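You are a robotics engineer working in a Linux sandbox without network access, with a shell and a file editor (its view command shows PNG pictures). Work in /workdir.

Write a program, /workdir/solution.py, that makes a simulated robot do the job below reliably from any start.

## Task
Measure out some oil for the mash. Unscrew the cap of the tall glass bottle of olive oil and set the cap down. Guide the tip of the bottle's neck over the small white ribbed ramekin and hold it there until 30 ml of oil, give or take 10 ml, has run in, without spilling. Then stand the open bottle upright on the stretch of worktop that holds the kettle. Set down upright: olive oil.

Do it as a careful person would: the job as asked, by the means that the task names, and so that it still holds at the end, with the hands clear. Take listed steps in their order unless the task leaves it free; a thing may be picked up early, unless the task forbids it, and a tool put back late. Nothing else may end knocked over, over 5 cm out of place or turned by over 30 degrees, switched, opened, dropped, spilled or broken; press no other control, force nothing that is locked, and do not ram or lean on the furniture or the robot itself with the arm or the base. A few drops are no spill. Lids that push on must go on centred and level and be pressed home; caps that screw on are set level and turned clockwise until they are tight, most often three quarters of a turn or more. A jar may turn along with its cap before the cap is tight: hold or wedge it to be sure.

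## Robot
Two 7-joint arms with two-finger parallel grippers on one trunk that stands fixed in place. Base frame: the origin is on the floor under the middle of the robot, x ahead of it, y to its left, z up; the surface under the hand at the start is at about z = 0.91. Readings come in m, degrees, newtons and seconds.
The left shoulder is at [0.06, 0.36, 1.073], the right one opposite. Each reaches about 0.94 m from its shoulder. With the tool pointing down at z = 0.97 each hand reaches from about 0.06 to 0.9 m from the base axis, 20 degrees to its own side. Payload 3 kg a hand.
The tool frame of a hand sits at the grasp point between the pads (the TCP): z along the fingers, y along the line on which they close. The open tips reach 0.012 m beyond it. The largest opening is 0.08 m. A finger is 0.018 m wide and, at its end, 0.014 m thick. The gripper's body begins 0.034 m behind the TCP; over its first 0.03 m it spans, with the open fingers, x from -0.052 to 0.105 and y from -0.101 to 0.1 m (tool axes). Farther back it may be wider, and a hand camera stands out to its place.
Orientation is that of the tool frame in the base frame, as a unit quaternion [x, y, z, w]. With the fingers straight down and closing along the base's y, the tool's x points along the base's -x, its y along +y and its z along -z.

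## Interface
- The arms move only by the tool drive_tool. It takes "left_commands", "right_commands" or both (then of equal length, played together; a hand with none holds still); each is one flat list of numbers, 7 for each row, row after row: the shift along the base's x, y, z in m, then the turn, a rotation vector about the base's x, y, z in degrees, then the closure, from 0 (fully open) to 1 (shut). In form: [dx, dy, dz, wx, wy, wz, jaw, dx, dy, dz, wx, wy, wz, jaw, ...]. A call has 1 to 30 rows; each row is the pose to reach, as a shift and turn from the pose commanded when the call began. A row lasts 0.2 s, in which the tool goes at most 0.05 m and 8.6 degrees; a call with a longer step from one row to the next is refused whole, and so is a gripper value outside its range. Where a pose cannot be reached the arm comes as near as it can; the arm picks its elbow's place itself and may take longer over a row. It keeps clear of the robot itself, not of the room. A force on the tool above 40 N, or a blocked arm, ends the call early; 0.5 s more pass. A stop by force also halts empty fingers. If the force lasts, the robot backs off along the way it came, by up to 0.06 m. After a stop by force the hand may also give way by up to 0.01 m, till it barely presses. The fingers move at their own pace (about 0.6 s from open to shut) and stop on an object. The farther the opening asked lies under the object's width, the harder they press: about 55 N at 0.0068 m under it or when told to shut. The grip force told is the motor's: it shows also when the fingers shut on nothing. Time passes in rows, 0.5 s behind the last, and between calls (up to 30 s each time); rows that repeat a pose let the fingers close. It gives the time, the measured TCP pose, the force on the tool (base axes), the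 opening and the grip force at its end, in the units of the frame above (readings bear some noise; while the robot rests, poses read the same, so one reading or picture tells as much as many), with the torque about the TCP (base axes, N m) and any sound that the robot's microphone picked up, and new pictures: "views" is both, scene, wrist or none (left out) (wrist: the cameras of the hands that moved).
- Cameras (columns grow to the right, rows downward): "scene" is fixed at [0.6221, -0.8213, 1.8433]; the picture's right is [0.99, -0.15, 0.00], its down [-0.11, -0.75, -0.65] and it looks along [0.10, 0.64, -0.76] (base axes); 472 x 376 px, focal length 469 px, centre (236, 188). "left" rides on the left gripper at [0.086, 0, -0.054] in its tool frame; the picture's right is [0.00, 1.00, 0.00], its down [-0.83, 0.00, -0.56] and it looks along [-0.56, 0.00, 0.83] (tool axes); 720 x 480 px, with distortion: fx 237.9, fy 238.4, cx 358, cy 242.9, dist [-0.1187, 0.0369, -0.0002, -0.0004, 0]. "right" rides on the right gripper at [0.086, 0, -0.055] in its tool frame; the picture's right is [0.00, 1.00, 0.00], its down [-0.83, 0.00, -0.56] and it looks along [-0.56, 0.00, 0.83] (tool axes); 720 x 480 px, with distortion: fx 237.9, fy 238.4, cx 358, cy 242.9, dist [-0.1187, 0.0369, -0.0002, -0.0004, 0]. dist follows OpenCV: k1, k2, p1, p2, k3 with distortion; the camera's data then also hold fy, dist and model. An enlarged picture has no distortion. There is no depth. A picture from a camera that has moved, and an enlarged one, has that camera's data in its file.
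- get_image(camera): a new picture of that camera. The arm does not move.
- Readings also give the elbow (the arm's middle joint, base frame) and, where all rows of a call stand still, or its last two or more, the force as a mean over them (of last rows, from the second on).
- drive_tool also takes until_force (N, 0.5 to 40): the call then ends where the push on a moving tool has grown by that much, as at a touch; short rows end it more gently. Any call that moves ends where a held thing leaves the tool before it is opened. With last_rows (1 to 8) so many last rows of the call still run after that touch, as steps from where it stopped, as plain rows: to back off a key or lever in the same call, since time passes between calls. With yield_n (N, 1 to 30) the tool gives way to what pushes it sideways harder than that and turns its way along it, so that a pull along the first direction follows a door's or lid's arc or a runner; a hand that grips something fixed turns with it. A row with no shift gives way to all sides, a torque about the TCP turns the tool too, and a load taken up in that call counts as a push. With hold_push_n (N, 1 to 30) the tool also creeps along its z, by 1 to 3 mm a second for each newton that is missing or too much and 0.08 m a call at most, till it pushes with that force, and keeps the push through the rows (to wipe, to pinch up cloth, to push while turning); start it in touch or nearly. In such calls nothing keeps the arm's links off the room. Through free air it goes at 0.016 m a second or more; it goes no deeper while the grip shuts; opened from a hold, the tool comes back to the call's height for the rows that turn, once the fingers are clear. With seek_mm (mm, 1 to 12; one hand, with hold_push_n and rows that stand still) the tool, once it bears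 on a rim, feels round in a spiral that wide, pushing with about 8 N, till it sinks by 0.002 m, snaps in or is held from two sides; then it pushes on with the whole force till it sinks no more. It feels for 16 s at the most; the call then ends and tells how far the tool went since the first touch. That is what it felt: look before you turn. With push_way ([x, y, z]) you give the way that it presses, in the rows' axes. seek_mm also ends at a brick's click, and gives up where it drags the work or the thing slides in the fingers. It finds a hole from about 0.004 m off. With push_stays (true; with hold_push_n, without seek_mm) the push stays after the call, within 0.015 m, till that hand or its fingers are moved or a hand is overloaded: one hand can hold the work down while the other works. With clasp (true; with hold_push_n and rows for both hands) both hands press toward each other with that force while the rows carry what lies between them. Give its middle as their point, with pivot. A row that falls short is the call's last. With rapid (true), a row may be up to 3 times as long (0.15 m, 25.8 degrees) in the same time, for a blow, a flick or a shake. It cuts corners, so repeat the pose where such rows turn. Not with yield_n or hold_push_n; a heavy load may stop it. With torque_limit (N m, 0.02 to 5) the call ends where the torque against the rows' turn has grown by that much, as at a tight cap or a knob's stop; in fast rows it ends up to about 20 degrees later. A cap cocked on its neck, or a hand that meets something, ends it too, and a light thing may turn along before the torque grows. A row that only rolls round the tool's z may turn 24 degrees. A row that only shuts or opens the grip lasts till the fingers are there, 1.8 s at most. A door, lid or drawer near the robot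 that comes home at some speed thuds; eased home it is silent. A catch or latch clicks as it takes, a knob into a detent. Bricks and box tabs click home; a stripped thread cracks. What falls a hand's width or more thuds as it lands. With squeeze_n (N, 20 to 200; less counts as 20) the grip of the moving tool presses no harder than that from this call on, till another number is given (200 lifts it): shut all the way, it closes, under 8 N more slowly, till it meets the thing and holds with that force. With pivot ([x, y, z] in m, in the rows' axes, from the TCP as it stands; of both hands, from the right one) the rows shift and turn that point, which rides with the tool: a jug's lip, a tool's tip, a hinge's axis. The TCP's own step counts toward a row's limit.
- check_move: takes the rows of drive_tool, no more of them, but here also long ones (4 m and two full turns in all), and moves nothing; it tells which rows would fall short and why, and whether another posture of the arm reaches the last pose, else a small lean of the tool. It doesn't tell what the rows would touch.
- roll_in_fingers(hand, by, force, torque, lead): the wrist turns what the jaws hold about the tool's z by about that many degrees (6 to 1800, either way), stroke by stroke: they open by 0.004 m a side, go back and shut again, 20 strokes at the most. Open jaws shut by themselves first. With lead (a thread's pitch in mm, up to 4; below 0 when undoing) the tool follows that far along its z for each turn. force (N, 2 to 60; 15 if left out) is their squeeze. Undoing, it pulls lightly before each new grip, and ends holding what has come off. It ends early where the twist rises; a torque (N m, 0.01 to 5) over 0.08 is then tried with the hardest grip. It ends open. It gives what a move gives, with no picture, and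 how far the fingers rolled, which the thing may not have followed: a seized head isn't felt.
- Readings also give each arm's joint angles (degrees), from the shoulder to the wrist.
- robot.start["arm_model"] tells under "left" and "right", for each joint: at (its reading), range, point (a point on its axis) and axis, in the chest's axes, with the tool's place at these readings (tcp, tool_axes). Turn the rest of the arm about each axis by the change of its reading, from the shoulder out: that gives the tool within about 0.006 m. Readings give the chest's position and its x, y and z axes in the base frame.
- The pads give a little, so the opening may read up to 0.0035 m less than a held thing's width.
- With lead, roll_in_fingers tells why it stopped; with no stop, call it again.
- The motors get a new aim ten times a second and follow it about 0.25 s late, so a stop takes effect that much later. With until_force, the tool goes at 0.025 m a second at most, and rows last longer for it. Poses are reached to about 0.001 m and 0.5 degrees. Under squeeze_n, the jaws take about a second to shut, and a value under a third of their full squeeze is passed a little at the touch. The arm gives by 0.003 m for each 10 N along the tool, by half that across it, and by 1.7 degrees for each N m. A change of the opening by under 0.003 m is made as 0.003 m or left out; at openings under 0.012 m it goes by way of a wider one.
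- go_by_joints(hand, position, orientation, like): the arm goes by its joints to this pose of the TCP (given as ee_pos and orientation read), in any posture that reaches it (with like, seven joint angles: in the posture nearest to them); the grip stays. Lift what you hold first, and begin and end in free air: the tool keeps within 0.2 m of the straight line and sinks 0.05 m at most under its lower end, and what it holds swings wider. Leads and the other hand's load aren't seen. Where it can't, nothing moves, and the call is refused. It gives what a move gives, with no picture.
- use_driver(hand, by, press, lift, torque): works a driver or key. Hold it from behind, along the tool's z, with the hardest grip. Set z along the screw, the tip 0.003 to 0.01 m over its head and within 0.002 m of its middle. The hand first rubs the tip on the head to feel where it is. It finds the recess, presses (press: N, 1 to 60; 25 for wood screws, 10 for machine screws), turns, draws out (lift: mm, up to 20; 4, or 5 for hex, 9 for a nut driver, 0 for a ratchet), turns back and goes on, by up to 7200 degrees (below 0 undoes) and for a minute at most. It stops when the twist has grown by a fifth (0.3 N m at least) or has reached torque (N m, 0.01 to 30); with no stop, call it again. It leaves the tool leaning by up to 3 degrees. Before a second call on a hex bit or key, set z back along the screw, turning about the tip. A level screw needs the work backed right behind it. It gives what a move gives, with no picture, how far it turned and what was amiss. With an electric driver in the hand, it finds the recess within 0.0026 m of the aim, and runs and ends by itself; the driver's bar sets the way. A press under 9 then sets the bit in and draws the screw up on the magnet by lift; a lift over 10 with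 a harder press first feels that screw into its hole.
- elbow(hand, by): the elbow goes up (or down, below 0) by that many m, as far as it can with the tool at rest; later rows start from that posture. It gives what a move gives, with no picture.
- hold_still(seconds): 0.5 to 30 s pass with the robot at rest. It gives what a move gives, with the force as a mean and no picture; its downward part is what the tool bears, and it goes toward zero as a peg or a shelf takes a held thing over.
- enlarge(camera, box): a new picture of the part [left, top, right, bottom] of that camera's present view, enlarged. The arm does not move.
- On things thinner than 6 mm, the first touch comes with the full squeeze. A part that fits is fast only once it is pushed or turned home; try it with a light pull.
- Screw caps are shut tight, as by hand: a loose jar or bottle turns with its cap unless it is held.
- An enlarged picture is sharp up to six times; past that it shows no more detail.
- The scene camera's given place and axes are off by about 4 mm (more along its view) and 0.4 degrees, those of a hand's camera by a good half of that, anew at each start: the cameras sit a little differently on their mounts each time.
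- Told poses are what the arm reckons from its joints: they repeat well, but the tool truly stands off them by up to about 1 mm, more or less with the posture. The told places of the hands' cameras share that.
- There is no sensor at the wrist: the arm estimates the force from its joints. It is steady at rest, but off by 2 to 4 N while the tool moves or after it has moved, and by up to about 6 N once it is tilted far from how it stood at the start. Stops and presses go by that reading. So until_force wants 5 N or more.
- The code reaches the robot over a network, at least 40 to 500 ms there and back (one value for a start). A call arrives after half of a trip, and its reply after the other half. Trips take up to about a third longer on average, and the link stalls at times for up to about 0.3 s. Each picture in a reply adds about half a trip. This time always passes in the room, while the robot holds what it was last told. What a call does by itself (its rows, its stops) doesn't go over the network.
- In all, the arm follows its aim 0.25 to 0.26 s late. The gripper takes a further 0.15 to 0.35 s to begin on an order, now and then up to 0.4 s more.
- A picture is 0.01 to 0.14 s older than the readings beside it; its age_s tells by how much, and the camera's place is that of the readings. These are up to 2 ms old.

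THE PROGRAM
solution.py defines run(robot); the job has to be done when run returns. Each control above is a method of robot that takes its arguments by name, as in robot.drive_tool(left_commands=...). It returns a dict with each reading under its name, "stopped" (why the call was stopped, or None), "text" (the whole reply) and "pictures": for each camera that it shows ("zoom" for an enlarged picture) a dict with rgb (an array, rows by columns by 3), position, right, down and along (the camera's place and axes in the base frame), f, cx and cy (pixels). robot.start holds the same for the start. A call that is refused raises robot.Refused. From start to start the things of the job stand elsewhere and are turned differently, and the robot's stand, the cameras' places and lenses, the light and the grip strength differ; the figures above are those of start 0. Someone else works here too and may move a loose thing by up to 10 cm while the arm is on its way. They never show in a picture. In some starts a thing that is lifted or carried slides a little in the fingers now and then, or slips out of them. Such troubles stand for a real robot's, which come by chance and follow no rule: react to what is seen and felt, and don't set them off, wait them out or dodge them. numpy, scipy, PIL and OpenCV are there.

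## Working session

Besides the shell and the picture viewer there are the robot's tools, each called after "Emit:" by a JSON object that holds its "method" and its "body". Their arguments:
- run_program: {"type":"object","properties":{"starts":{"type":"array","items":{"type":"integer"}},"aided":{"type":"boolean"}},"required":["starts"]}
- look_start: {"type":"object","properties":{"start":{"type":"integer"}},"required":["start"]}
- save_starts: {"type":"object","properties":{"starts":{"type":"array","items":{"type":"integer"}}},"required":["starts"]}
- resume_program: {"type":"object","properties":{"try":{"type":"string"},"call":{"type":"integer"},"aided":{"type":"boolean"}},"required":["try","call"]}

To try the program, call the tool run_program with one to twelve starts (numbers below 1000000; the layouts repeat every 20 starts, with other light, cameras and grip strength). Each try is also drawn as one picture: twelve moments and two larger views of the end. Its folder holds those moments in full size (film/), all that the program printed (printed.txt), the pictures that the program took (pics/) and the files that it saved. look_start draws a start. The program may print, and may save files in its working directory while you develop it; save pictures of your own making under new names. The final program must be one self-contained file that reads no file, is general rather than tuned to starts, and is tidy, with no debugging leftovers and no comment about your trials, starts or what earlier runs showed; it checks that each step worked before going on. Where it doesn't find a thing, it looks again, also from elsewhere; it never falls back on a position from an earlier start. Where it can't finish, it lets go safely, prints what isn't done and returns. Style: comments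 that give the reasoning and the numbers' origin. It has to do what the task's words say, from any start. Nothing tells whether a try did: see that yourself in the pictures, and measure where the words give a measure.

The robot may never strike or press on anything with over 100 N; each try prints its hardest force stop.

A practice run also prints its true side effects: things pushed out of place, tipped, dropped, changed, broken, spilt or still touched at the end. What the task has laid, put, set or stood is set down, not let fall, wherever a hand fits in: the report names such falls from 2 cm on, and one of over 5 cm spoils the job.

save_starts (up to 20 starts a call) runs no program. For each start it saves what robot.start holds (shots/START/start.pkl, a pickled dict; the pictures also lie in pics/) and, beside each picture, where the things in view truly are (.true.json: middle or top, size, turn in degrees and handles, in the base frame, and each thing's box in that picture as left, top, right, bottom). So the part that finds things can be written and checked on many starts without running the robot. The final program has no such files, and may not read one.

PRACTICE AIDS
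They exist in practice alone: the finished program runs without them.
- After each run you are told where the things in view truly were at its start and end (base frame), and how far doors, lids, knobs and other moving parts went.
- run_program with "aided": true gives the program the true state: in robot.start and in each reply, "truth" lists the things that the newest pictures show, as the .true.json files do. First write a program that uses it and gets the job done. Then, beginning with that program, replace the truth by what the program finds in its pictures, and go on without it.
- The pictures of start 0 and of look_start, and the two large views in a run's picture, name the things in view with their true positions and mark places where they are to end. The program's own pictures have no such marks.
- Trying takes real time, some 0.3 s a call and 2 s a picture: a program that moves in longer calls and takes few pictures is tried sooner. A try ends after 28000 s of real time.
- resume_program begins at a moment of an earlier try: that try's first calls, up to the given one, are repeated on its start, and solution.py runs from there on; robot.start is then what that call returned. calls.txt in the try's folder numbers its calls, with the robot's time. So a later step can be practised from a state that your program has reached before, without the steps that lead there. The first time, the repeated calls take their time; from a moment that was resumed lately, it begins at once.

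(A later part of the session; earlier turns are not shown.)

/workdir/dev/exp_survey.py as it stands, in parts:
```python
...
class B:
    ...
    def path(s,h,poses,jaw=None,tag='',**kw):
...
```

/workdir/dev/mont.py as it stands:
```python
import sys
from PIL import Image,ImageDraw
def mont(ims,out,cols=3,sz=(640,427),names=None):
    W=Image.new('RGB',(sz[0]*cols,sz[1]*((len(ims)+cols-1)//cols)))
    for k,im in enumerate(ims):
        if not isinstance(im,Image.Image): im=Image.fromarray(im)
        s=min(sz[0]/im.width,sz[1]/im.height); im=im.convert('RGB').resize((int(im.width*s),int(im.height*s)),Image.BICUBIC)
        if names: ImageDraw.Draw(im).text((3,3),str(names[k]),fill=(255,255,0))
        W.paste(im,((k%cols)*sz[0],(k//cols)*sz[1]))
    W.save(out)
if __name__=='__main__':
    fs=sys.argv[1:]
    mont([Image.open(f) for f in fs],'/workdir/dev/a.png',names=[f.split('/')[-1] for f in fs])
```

Emit:
{"method": "run_program", "body": {"starts": [120,121,122,123,124,125,126,127,128,129,133,136]}}

```text
start 120: the program ran to its end; ended at 336 s after 253 calls; force stops 0; side effects: none; picture: runs/043_start120/film.png
truly, at the start (base frame, m): olive oil bottle middle [0.734, -0.205, 1.054], turned -47.0 degrees; ramekin middle [0.737, 0.039, 0.933], turned 50.0 degrees; right kitchen unit worktop top [0.788, -0.149, 0.91], turned -90.0 degrees; lid middle [0.734, -0.205, 1.191], turned -47.0 degrees
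truly, at the end (base frame, m): olive oil bottle middle [0.706, -0.112, 1.054], turned -102.0 degrees; ramekin middle [0.737, 0.039, 0.933], turned 50.0 degrees; right kitchen unit worktop top [0.788, -0.149, 0.91], turned -90.0 degrees
truly, parts that move: kettle lid turns from 0 (shut) to 82 (open) degrees: -0 at the start, -0 to -0 on the way, -0 at the end; kettle switch turns from 0 (shut) to 14 (open) degrees: 0 at the start, 0 to 0 on the way, 0 at the end; kitchen unit cupboard drawer slides from 0 (shut) to 475 (open) mm: 0 at the start, 0 to 0 on the way, 0 at the end; microwave door turns from 0 (shut) to 100 (open) degrees: 0 at the start, 0 to 0 on the way, 0 at the end; microwave turntable turns from 0 (shut) to 90 (open) degrees: 0 at the start, 0 to 0 on the way, 0 at the end
Planning anew: the bottle now stands where there is room to work.
Done: 28 ml of oil are in the ramekin, and the open bottle stands on the worktop.

start 121: the program ran to its end; ended at 234 s after 204 calls; force stops 0; side effects: none; picture: runs/043_start121/film.png
truly, at the start (base frame, m): olive oil bottle middle [0.605, -0.04, 1.054], turned -72.0 degrees; ramekin middle [0.696, -0.24, 0.933], turned -104.0 degrees; right kitchen unit worktop top [0.788, -0.199, 0.91], turned -90.0 degrees; lid middle [0.605, -0.04, 1.191], turned -72.0 degrees
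truly, at the end (base frame, m): olive oil bottle middle [0.638, -0.101, 1.054], turned -66.0 degrees; ramekin middle [0.696, -0.24, 0.933], turned -104.0 degrees; right kitchen unit worktop top [0.788, -0.199, 0.91], turned -90.0 degrees
truly, parts that move: kitchen unit cupboard drawer slides from 0 (shut) to 475 (open) mm: 0 at the start, 0 to 0 on the way, 0 at the end; kettle switch turns from 0 (shut) to 14 (open) degrees: 0 at the start, 0 to 0 on the way, 0 at the end; kettle lid turns from 0 (shut) to 82 (open) degrees: -0 at the start, -0 to -0 on the way, -0 at the end; microwave door turns from 0 (shut) to 100 (open) degrees: 0 at the start, 0 to 0 on the way, 0 at the end
Done: 30 ml of oil are in the ramekin, and the open bottle stands on the worktop.

start 122: the program ran to its end; ended at 370 s after 260 calls; force stops 0; side effects: none; picture: runs/043_start122/film.png
truly, at the start (base frame, m): olive oil bottle middle [0.738, -0.226, 1.054], turned 132.0 degrees; ramekin middle [0.581, -0.098, 0.933], turned -29.0 degrees; right kitchen unit worktop top [0.788, -0.199, 0.91], turned -90.0 degrees; lid middle [0.738, -0.226, 1.191], turned 132.0 degrees
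truly, at the end (base frame, m): olive oil bottle middle [0.715, -0.023, 1.054], turned -150.0 degrees; ramekin middle [0.581, -0.098, 0.933], turned -29.0 degrees; right kitchen unit worktop top [0.788, -0.199, 0.91], turned -90.0 degrees
truly, parts that move: kettle lid turns from 0 (shut) to 82 (open) degrees: -0 at the start, -0 to -0 on the way, -0 at the end; kettle switch turns from 0 (shut) to 14 (open) degrees: 0 at the start, 0 to 0 on the way, 0 at the end; kitchen unit cupboard drawer slides from 0 (shut) to 475 (open) mm: 0 at the start, 0 to 0 on the way, 0 at the end; microwave door turns from 0 (shut) to 100 (open) degrees: 0 at the start, 0 to 0 on the way, 0 at the end; right wall cupboard cupboard door turns from 0 (shut) to 94 (open) degrees: 0 at the start, 0 to 0 on the way, 0 at the end; tap spout turns from 0 (shut) to 60 (open) degrees: 0 at the start, 0 to 0 on the way, 0 at the end
Planning anew: the bottle now stands where there is room to work.
Done: 28 ml of oil are in the ramekin, and the open bottle stands on the worktop.

start 123: the program ran to its end; ended at 289 s after 235 calls; force stops 0; side effects: none; picture: runs/043_start123/film.png
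truly, at the start (base frame, m): olive oil bottle middle [0.579, 0.043, 1.054], turned 38.0 degrees; ramekin middle [0.754, -0.005, 0.933], turned -149.0 degrees; right kitchen unit worktop top [0.788, -0.149, 0.91], turned -90.0 degrees; lid middle [0.579, 0.043, 1.191], turned 38.0 degrees; kettle lid middle [0.898, -0.226, 1.125], turned to -0.0 degrees (shut 0.0, open 82.0); tumbler middle [0.69, -0.297, 0.956], turned 180.0 degrees
truly, at the end (base frame, m): olive oil bottle middle [0.612, 0.031, 1.054], turned 71.0 degrees; ramekin middle [0.754, -0.005, 0.933], turned -149.0 degrees; right kitchen unit worktop top [0.788, -0.149, 0.91], turned -90.0 degrees
truly, parts that move: kettle lid turns from 0 (shut) to 82 (open) degrees: -0 at the start, -0 to -0 on the way, -0 at the end; kettle switch turns from 0 (shut) to 14 (open) degrees: 0 at the start, 0 to 0 on the way, 0 at the end; kitchen unit cupboard drawer slides from 0 (shut) to 475 (open) mm: 0 at the start, 0 to 0 on the way, 0 at the end
Planning anew: the bottle slid in the fingers.
Done: 30 ml of oil are in the ramekin, and the open bottle stands on the worktop.

start 124: the program ran to its end; ended at 356 s after 293 calls; force stops 0; side effects: none; picture: runs/043_start124/film.png
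truly, at the start (base frame, m): olive oil bottle middle [0.721, -0.234, 1.054], turned 134.0 degrees; ramekin middle [0.602, -0.127, 0.933], turned 160.0 degrees; right kitchen unit worktop top [0.788, -0.099, 0.91], turned -90.0 degrees; lid middle [0.721, -0.234, 1.191], turned 134.0 degrees; tumbler middle [0.607, -0.3, 0.956], turned -180.0 degrees
truly, at the end (base frame, m): olive oil bottle middle [0.544, 0.013, 1.054], turned 115.0 degrees; ramekin middle [0.602, -0.127, 0.933], turned 160.0 degrees; right kitchen unit worktop top [0.788, -0.099, 0.91], turned -90.0 degrees
truly, parts that move: microwave door turns from 0 (shut) to 100 (open) degrees: 0 at the start, 0 to 0 on the way, 0 at the end; kettle switch turns from 0 (shut) to 14 (open) degrees: 0 at the start, 0 to 0 on the way, 0 at the end; kettle lid turns from 0 (shut) to 82 (open) degrees: -0 at the start, -0 to -0 on the way, -0 at the end; kitchen unit cupboard drawer slides from 0 (shut) to 475 (open) mm: 0 at the start, 0 to 0 on the way, 0 at the end
Planning anew: the bottle now stands where there is room to work.
Planning anew: the bottle slid in the fingers.
Done: 30 ml of oil are in the ramekin, and the open bottle stands on the worktop.

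start 125: the program ran to its end; ended at 231 s after 240 calls; force stops 0; side effects: none; picture: runs/043_start125/film.png
truly, at the start (base frame, m): olive oil bottle middle [0.642, -0.133, 1.054], turned -73.0 degrees; ramekin middle [0.765, 0.094, 0.933], turned -39.0 degrees; right kitchen unit worktop top [0.788, -0.099, 0.91], turned -90.0 degrees; lid middle [0.642, -0.133, 1.191], turned -73.0 degrees; tumbler middle [0.663, -0.3, 0.956], turned 180.0 degrees
truly, at the end (base frame, m): olive oil bottle middle [0.617, 0.093, 1.054], turned -5.0 degrees; ramekin middle [0.765, 0.094, 0.933], turned -39.0 degrees; right kitchen unit worktop top [0.788, -0.099, 0.91], turned -90.0 degrees
truly, parts that move: kettle lid turns from 0 (shut) to 82 (open) degrees: -0 at the start, -0 to -0 on the way, -0 at the end; tap spout turns from 0 (shut) to 60 (open) degrees: 0 at the start, 0 to 0 on the way, 0 at the end; kettle switch turns from 0 (shut) to 14 (open) degrees: 0 at the start, 0 to 0 on the way, 0 at the end; kitchen unit cupboard drawer slides from 0 (shut) to 475 (open) mm: 0 at the start, 0 to 0 on the way, 0 at the end
Done: 28 ml of oil are in the ramekin, and the open bottle stands on the worktop.

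start 126: the program ran to its end; ended at 286 s after 269 calls; force stops 0; side effects: none; picture: runs/043_start126/film.png
truly, at the start (base frame, m): olive oil bottle middle [0.668, -0.253, 1.054], turned -98.0 degrees; ramekin middle [0.566, 0.074, 0.933], turned -145.0 degrees; right kitchen unit worktop top [0.788, -0.149, 0.91], turned -90.0 degrees; lid middle [0.668, -0.253, 1.191], turned -98.0 degrees; tumbler middle [0.601, -0.35, 0.956], turned 180.0 degrees
truly, at the end (base frame, m): olive oil bottle middle [0.713, 0.012, 1.054], turned -88.0 degrees; ramekin middle [0.566, 0.074, 0.933], turned -145.0 degrees; right kitchen unit worktop top [0.788, -0.149, 0.91], turned -90.0 degrees
truly, parts that move: kettle lid turns from 0 (shut) to 82 (open) degrees: -0 at the start, -0 to -0 on the way, -0 at the end; kettle switch turns from 0 (shut) to 14 (open) degrees: 0 at the start, 0 to 0 on the way, 0 at the end; kitchen unit cupboard drawer slides from 0 (shut) to 475 (open) mm: 0 at the start, 0 to 0 on the way, 0 at the end; microwave door turns from 0 (shut) to 100 (open) degrees: 0 at the start, 0 to 0 on the way, 0 at the end; microwave turntable turns from 0 (shut) to 90 (open) degrees: 0 at the start, 0 to 0 on the way, 0 at the end; tap spout turns from 0 (shut) to 60 (open) degrees: 0 at the start, 0 to 0 on the way, 0 at the end; tap lever turns from 0 (shut) to 40 (open) degrees: -0 at the start, -0 to -0 on the way, -0 at the end
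Planning anew: the bottle now stands where there is room to work.
Done: 25 ml of oil are in the ramekin, and the open bottle stands on the worktop.

start 127: the program ran to its end; ended at 271 s after 247 calls; force stops 0; side effects: none; picture: runs/043_start127/film.png
truly, at the start (base frame, m): olive oil bottle middle [0.664, -0.147, 1.054], turned 60.0 degrees; ramekin middle [0.532, -0.103, 0.933], turned -163.0 degrees; right kitchen unit worktop top [0.788, -0.149, 0.91], turned -90.0 degrees; lid middle [0.664, -0.147, 1.191], turned 60.0 degrees
truly, at the end (base frame, m): olive oil bottle middle [0.683, -0.082, 1.054], turned 96.0 degrees; ramekin middle [0.532, -0.103, 0.933], turned -163.0 degrees; right kitchen unit worktop top [0.788, -0.149, 0.91], turned -90.0 degrees
truly, parts that move: right wall cupboard cupboard door turns from 0 (shut) to 94 (open) degrees: 0 at the start, 0 to 0 on the way, 0 at the end; kettle lid turns from 0 (shut) to 82 (open) degrees: -0 at the start, -0 to -0 on the way, -0 at the end; kettle switch turns from 0 (shut) to 14 (open) degrees: 0 at the start, 0 to 0 on the way, 0 at the end; kitchen unit cupboard drawer slides from 0 (shut) to 475 (open) mm: 0 at the start, 0 to 0 on the way, 0 at the end; microwave door turns from 0 (shut) to 100 (open) degrees: 0 at the start, 0 to 0 on the way, 0 at the end; tap spout turns from 0 (shut) to 60 (open) degrees: 0 at the start, 0 to 0 on the way, 0 at the end
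Planning anew: the bottle now stands where there is room to work.
Done: 27 ml of oil are in the ramekin, and the open bottle stands on the worktop.

start 128: the program ran to its end; ended at 267 s after 248 calls; force stops 0; side effects: none; picture: runs/043_start128/film.png
truly, at the start (base frame, m): olive oil bottle middle [0.503, -0.121, 1.054], turned 95.0 degrees; ramekin middle [0.69, 0.055, 0.933], turned -31.0 degrees; right kitchen unit worktop top [0.788, -0.149, 0.91], turned -90.0 degrees; lid middle [0.503, -0.121, 1.191], turned 95.0 degrees; tumbler middle [0.578, -0.35, 0.956], turned 180.0 degrees; kettle lid middle [0.898, -0.226, 1.125], turned to -0.0 degrees (shut 0.0, open 82.0)
truly, at the end (base frame, m): olive oil bottle middle [0.558, -0.077, 1.054], turned 156.0 degrees; ramekin middle [0.626, 0.061, 0.933], turned -32.0 degrees; right kitchen unit worktop top [0.788, -0.149, 0.91], turned -90.0 degrees
truly, parts that move: kettle lid turns from 0 (shut) to 82 (open) degrees: -0 at the start, -0 to -0 on the way, -0 at the end; kitchen unit cupboard drawer slides from 0 (shut) to 475 (open) mm: 0 at the start, 0 to 0 on the way, 0 at the end; kettle switch turns from 0 (shut) to 14 (open) degrees: 0 at the start, 0 to 0 on the way, 0 at the end; tap lever turns from 0 (shut) to 40 (open) degrees: -0 at the start, -0 to -0 on the way, -0 at the end; tap spout turns from 0 (shut) to 60 (open) degrees: 0 at the start, 0 to 0 on the way, 0 at the end; right wall cupboard cupboard door turns from 0 (shut) to 94 (open) degrees: 0 at the start, 0 to 0 on the way, 0 at the end
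Planning anew: the ramekin is no longer where it stood.
Planning anew: the bottle slid in the fingers.
Done: 31 ml of oil are in the ramekin, and the open bottle stands on the worktop.

start 129: the program ran to its end; ended at 249 s after 223 calls; force stops 0; side effects: none; picture: runs/043_start129/film.png
truly, at the start (base frame, m): olive oil bottle middle [0.632, 0.14, 1.054], turned 78.0 degrees; ramekin middle [0.527, -0.144, 0.933], turned -84.0 degrees; right kitchen unit worktop top [0.788, -0.099, 0.91], turned -90.0 degrees; lid middle [0.632, 0.14, 1.191], turned 78.0 degrees; tumbler middle [0.609, -0.3, 0.956], turned -180.0 degrees
truly, at the end (base frame, m): olive oil bottle middle [0.658, -0.072, 1.054], turned 31.0 degrees; ramekin middle [0.527, -0.144, 0.933], turned -84.0 degrees; right kitchen unit worktop top [0.788, -0.099, 0.91], turned -90.0 degrees
truly, parts that move: kettle switch turns from 0 (shut) to 14 (open) degrees: 0 at the start, 0 to 0 on the way, 0 at the end; kettle lid turns from 0 (shut) to 82 (open) degrees: -0 at the start, -0 to -0 on the way, -0 at the end; microwave door turns from 0 (shut) to 100 (open) degrees: 0 at the start, 0 to 0 on the way, 0 at the end; kitchen unit cupboard drawer slides from 0 (shut) to 475 (open) mm: 0 at the start, 0 to 0 on the way, 0 at the end; tap spout turns from 0 (shut) to 60 (open) degrees: 0 at the start, 0 to 0 on the way, 0 at the end
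Done: 29 ml of oil are in the ramekin, and the open bottle stands on the worktop.

start 133: the program ran to its end; ended at 304 s after 287 calls; force stops 0; side effects: none; picture: runs/043_start133/film.png
truly, at the start (base frame, m): olive oil bottle middle [0.768, -0.089, 1.054], turned -115.0 degrees; ramekin middle [0.658, -0.119, 0.933], turned -104.0 degrees; right kitchen unit worktop top [0.788, -0.199, 0.91], turned -90.0 degrees; lid middle [0.768, -0.089, 1.191], turned -115.0 degrees
truly, at the end (base frame, m): olive oil bottle middle [0.541, -0.024, 1.054], turned -132.0 degrees; ramekin middle [0.658, -0.119, 0.933], turned -103.0 degrees; right kitchen unit worktop top [0.788, -0.199, 0.91], turned -90.0 degrees
truly, parts that move: kettle lid turns from 0 (shut) to 82 (open) degrees: -0 at the start, -0 to -0 on the way, -0 at the end; tap spout turns from 0 (shut) to 60 (open) degrees: 0 at the start, 0 to 0 on the way, 0 at the end; kettle switch turns from 0 (shut) to 14 (open) degrees: 0 at the start, 0 to 0 on the way, 0 at the end; kitchen unit cupboard drawer slides from 0 (shut) to 475 (open) mm: 0 at the start, 0 to 0 on the way, 0 at the end; microwave door turns from 0 (shut) to 100 (open) degrees: 0 at the start, 0 to 0 on the way, 0 at the end; microwave turntable turns from 0 (shut) to 90 (open) degrees: 0 at the start, 0 to 0 on the way, 0 at the end
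Planning anew: the bottle now stands where there is room to work.
Planning anew: the bottle slid in the fingers.
Done: 30 ml of oil are in the ramekin, and the open bottle stands on the worktop.

start 136: the program ran to its end; ended at 343 s after 272 calls; force stops 0; side effects: none; picture: runs/043_start136/film.png
truly, at the start (base frame, m): olive oil bottle middle [0.75, -0.087, 1.054], turned 179.0 degrees; ramekin middle [0.61, -0.106, 0.933], turned -113.0 degrees; right kitchen unit worktop top [0.788, -0.199, 0.91], turned -90.0 degrees
truly, at the end (base frame, m): olive oil bottle middle [0.605, -0.258, 1.054], turned -180.0 degrees; ramekin middle [0.61, -0.106, 0.933], turned -113.0 degrees; right kitchen unit worktop top [0.788, -0.199, 0.91], turned -90.0 degrees
truly, parts that move: kettle switch turns from 0 (shut) to 14 (open) degrees: 0 at the start, 0 to 0 on the way, 0 at the end; kettle lid turns from 0 (shut) to 82 (open) degrees: -0 at the start, -0 to -0 on the way, -0 at the end; kitchen unit cupboard drawer slides from 0 (shut) to 475 (open) mm: 0 at the start, 0 to 0 on the way, 0 at the end; tap spout turns from 0 (shut) to 60 (open) degrees: 0 at the start, 0 to 0 on the way, 0 at the end; third wall cupboard cupboard door turns from 0 (shut) to 94 (open) degrees: 0 at the start, 0 to 0 on the way, 0 at the end
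Planning anew: the bottle now stands where there is room to work.
Done: 28 ml of oil are in the ramekin, and the open bottle stands on the worktop.
```

```bash
cd /workdir; ls runs/043_start128 runs/043_start128/film; python3 - <<'E'
import sys,glob; sys.path.insert(0,'dev')
from mont import mont
from PIL import Image
ims=[];lab=[]
for d in sorted(glob.glob('runs/043*')):
    I=Image.open(d+'/film.png'); print(I.size,end=' ')
    f=sorted(glob.glob(d+'/film/*.png'))[-1]; ims.append(Image.open(f)); lab.append(d[-3:]+' '+f.split('/')[-1])
print(ims[0].size)
mont(ims,'dev/a.png',4,(480,382),lab)
E
```

```text
runs/043_start128:
calls.txt
film
film.png
pics
printed.txt
solution.py

runs/043_start128/film:
00_0s.png
01_16s.png
02_27s.png
03_79s.png
04_97s.png
05_109s.png
06_132s.png
07_150s.png
08_178s.png
09_210s.png
10_235s.png
11_267s.png
(1280, 1000) (1280, 1000) (1280, 1000) (1280, 1000) (1280, 1000) (1280, 1000) (1280, 1000) (1280, 1000) (1280, 1000) (1280, 1000) (1280, 1000) (1280, 1000) (640, 400)
```

View /workdir/dev/a.png

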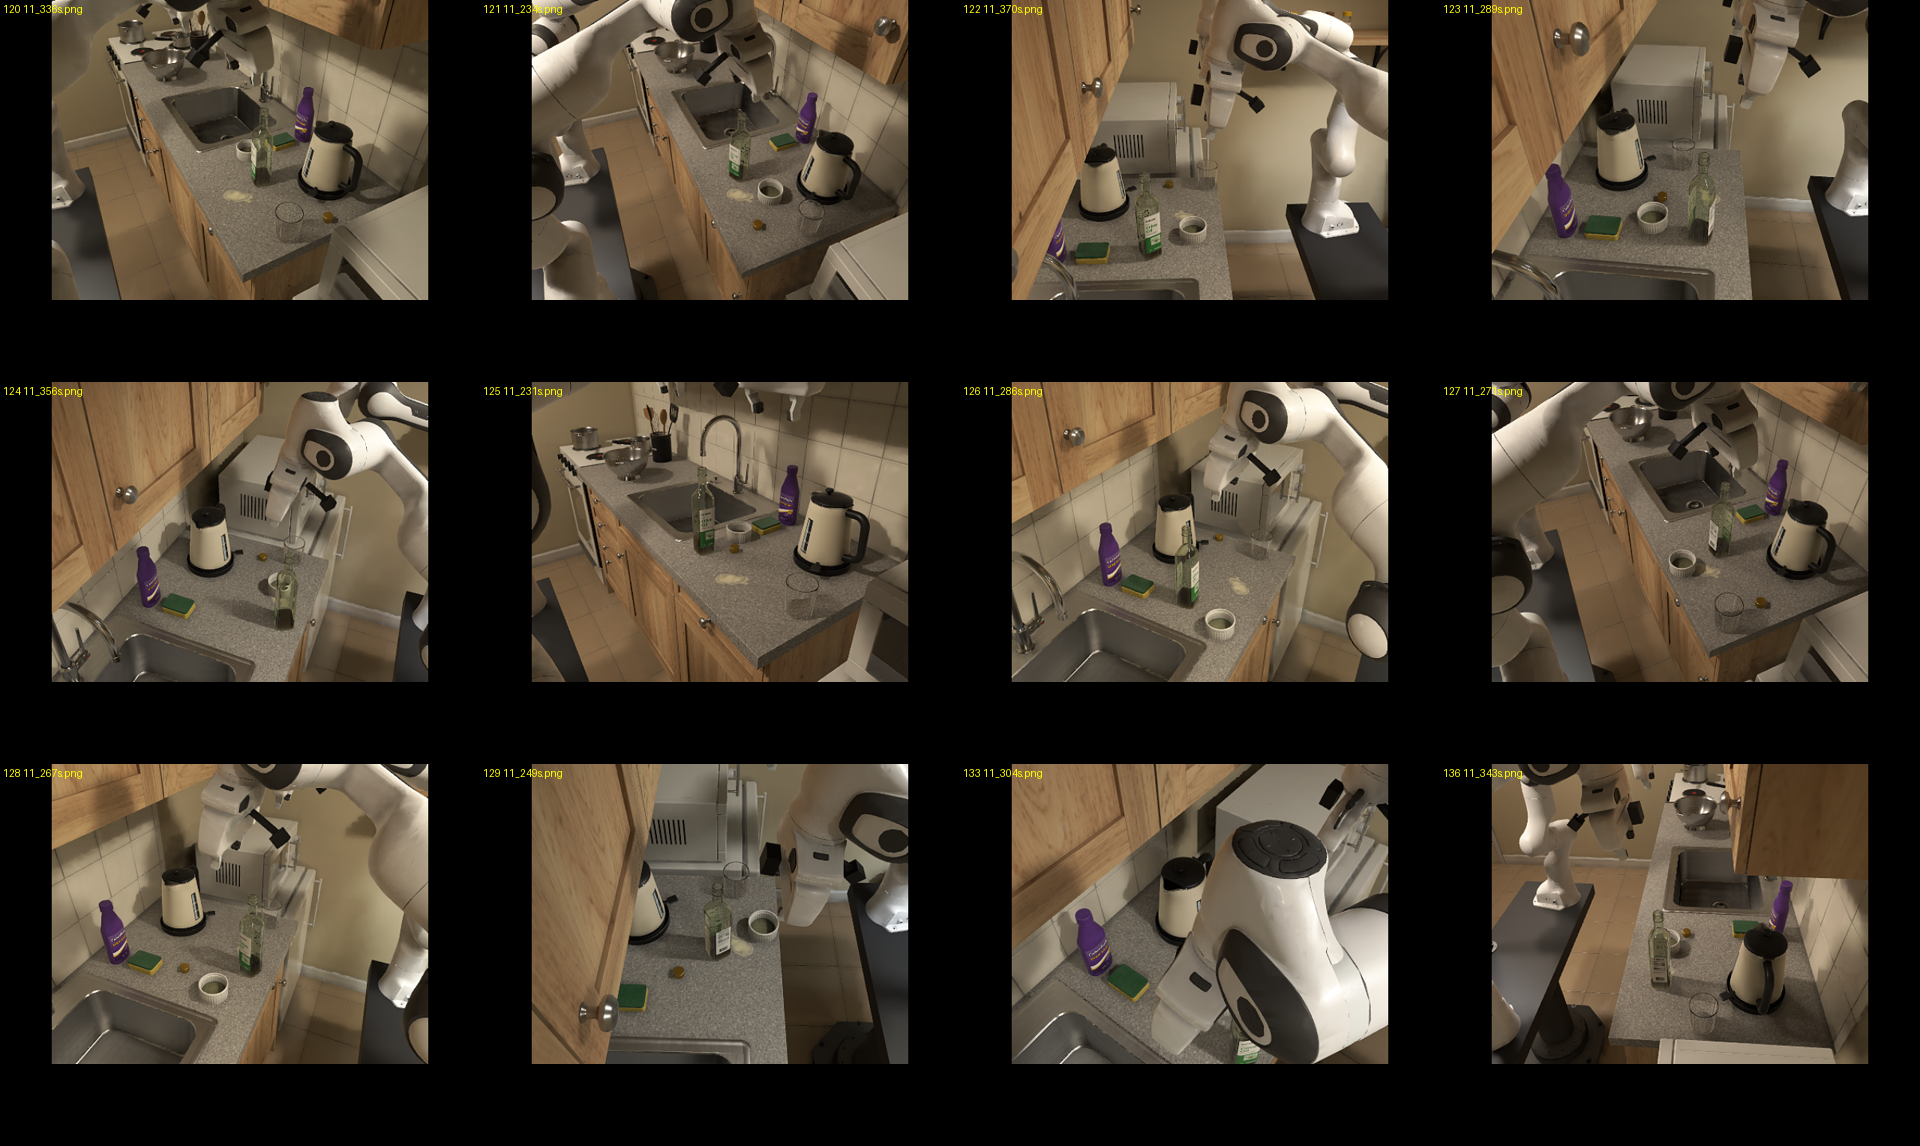

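View /workdir/runs/043_start128/film.png

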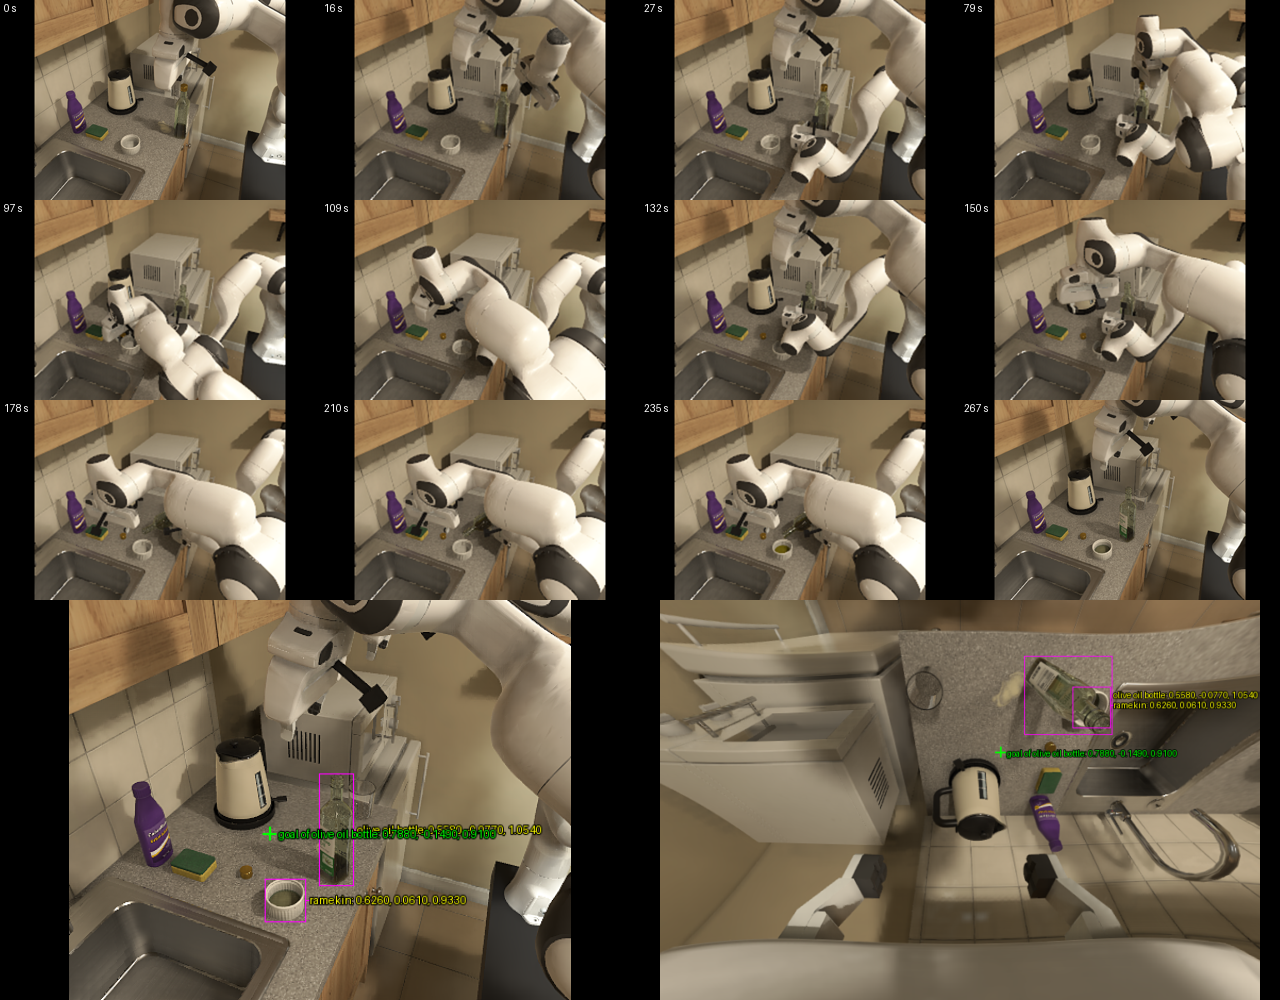

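View /workdir/runs/043_start133/film.png

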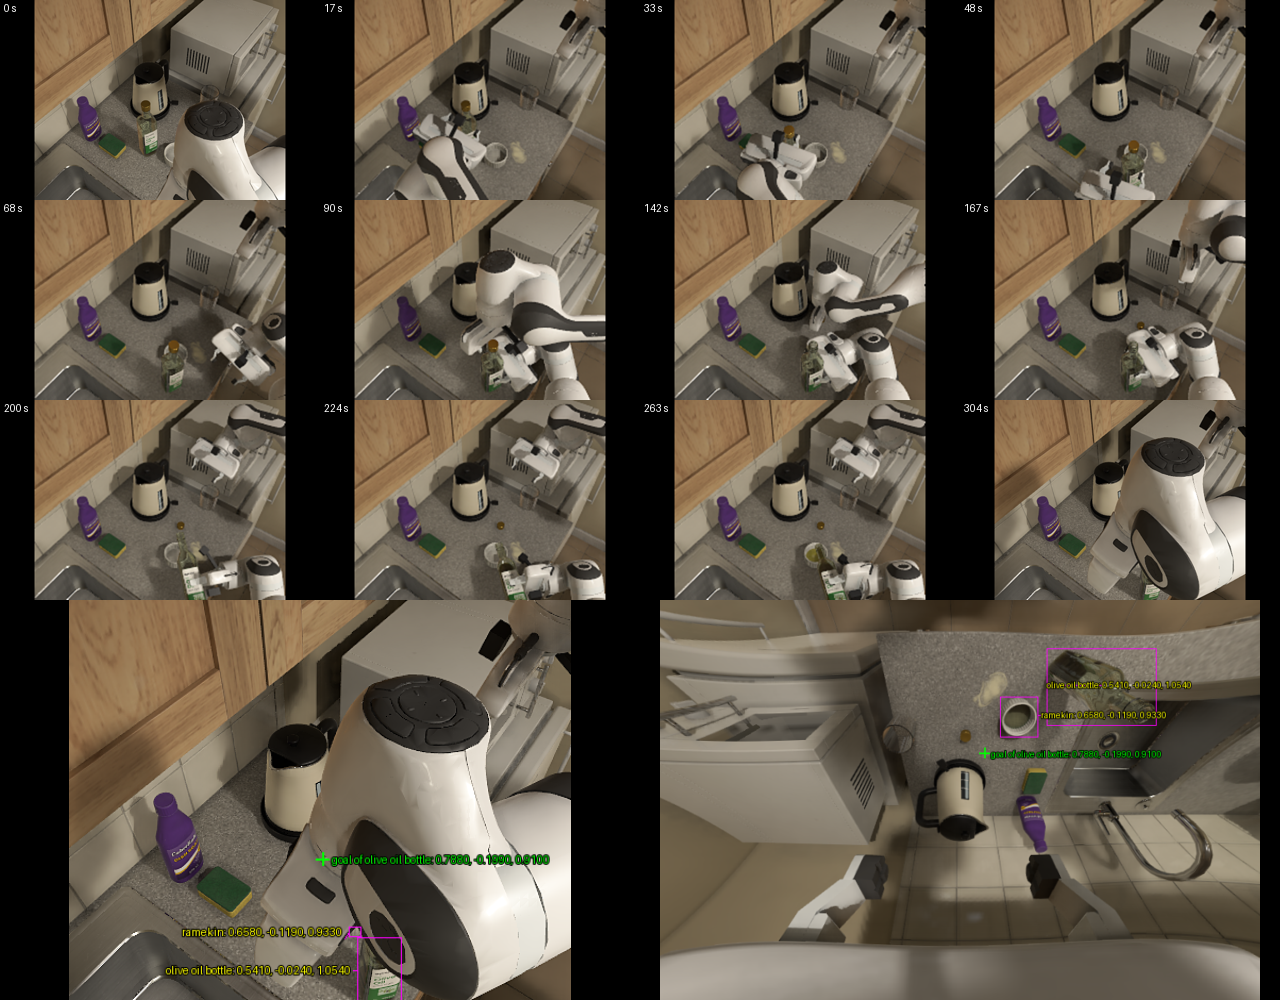

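```bash
cd /workdir && cmp solution.py runs/043_start133/solution.py && echo "delivered file = tested file"; grep -l "fell\|Not done\|Giving up\|slipped" runs/043*/printed.txt; grep -l "slid in" runs/043*/printed.txt
```

```text
delivered file = tested file
runs/043_start123/printed.txt
runs/043_start124/printed.txt
runs/043_start128/printed.txt
runs/043_start133/printed.txt
```

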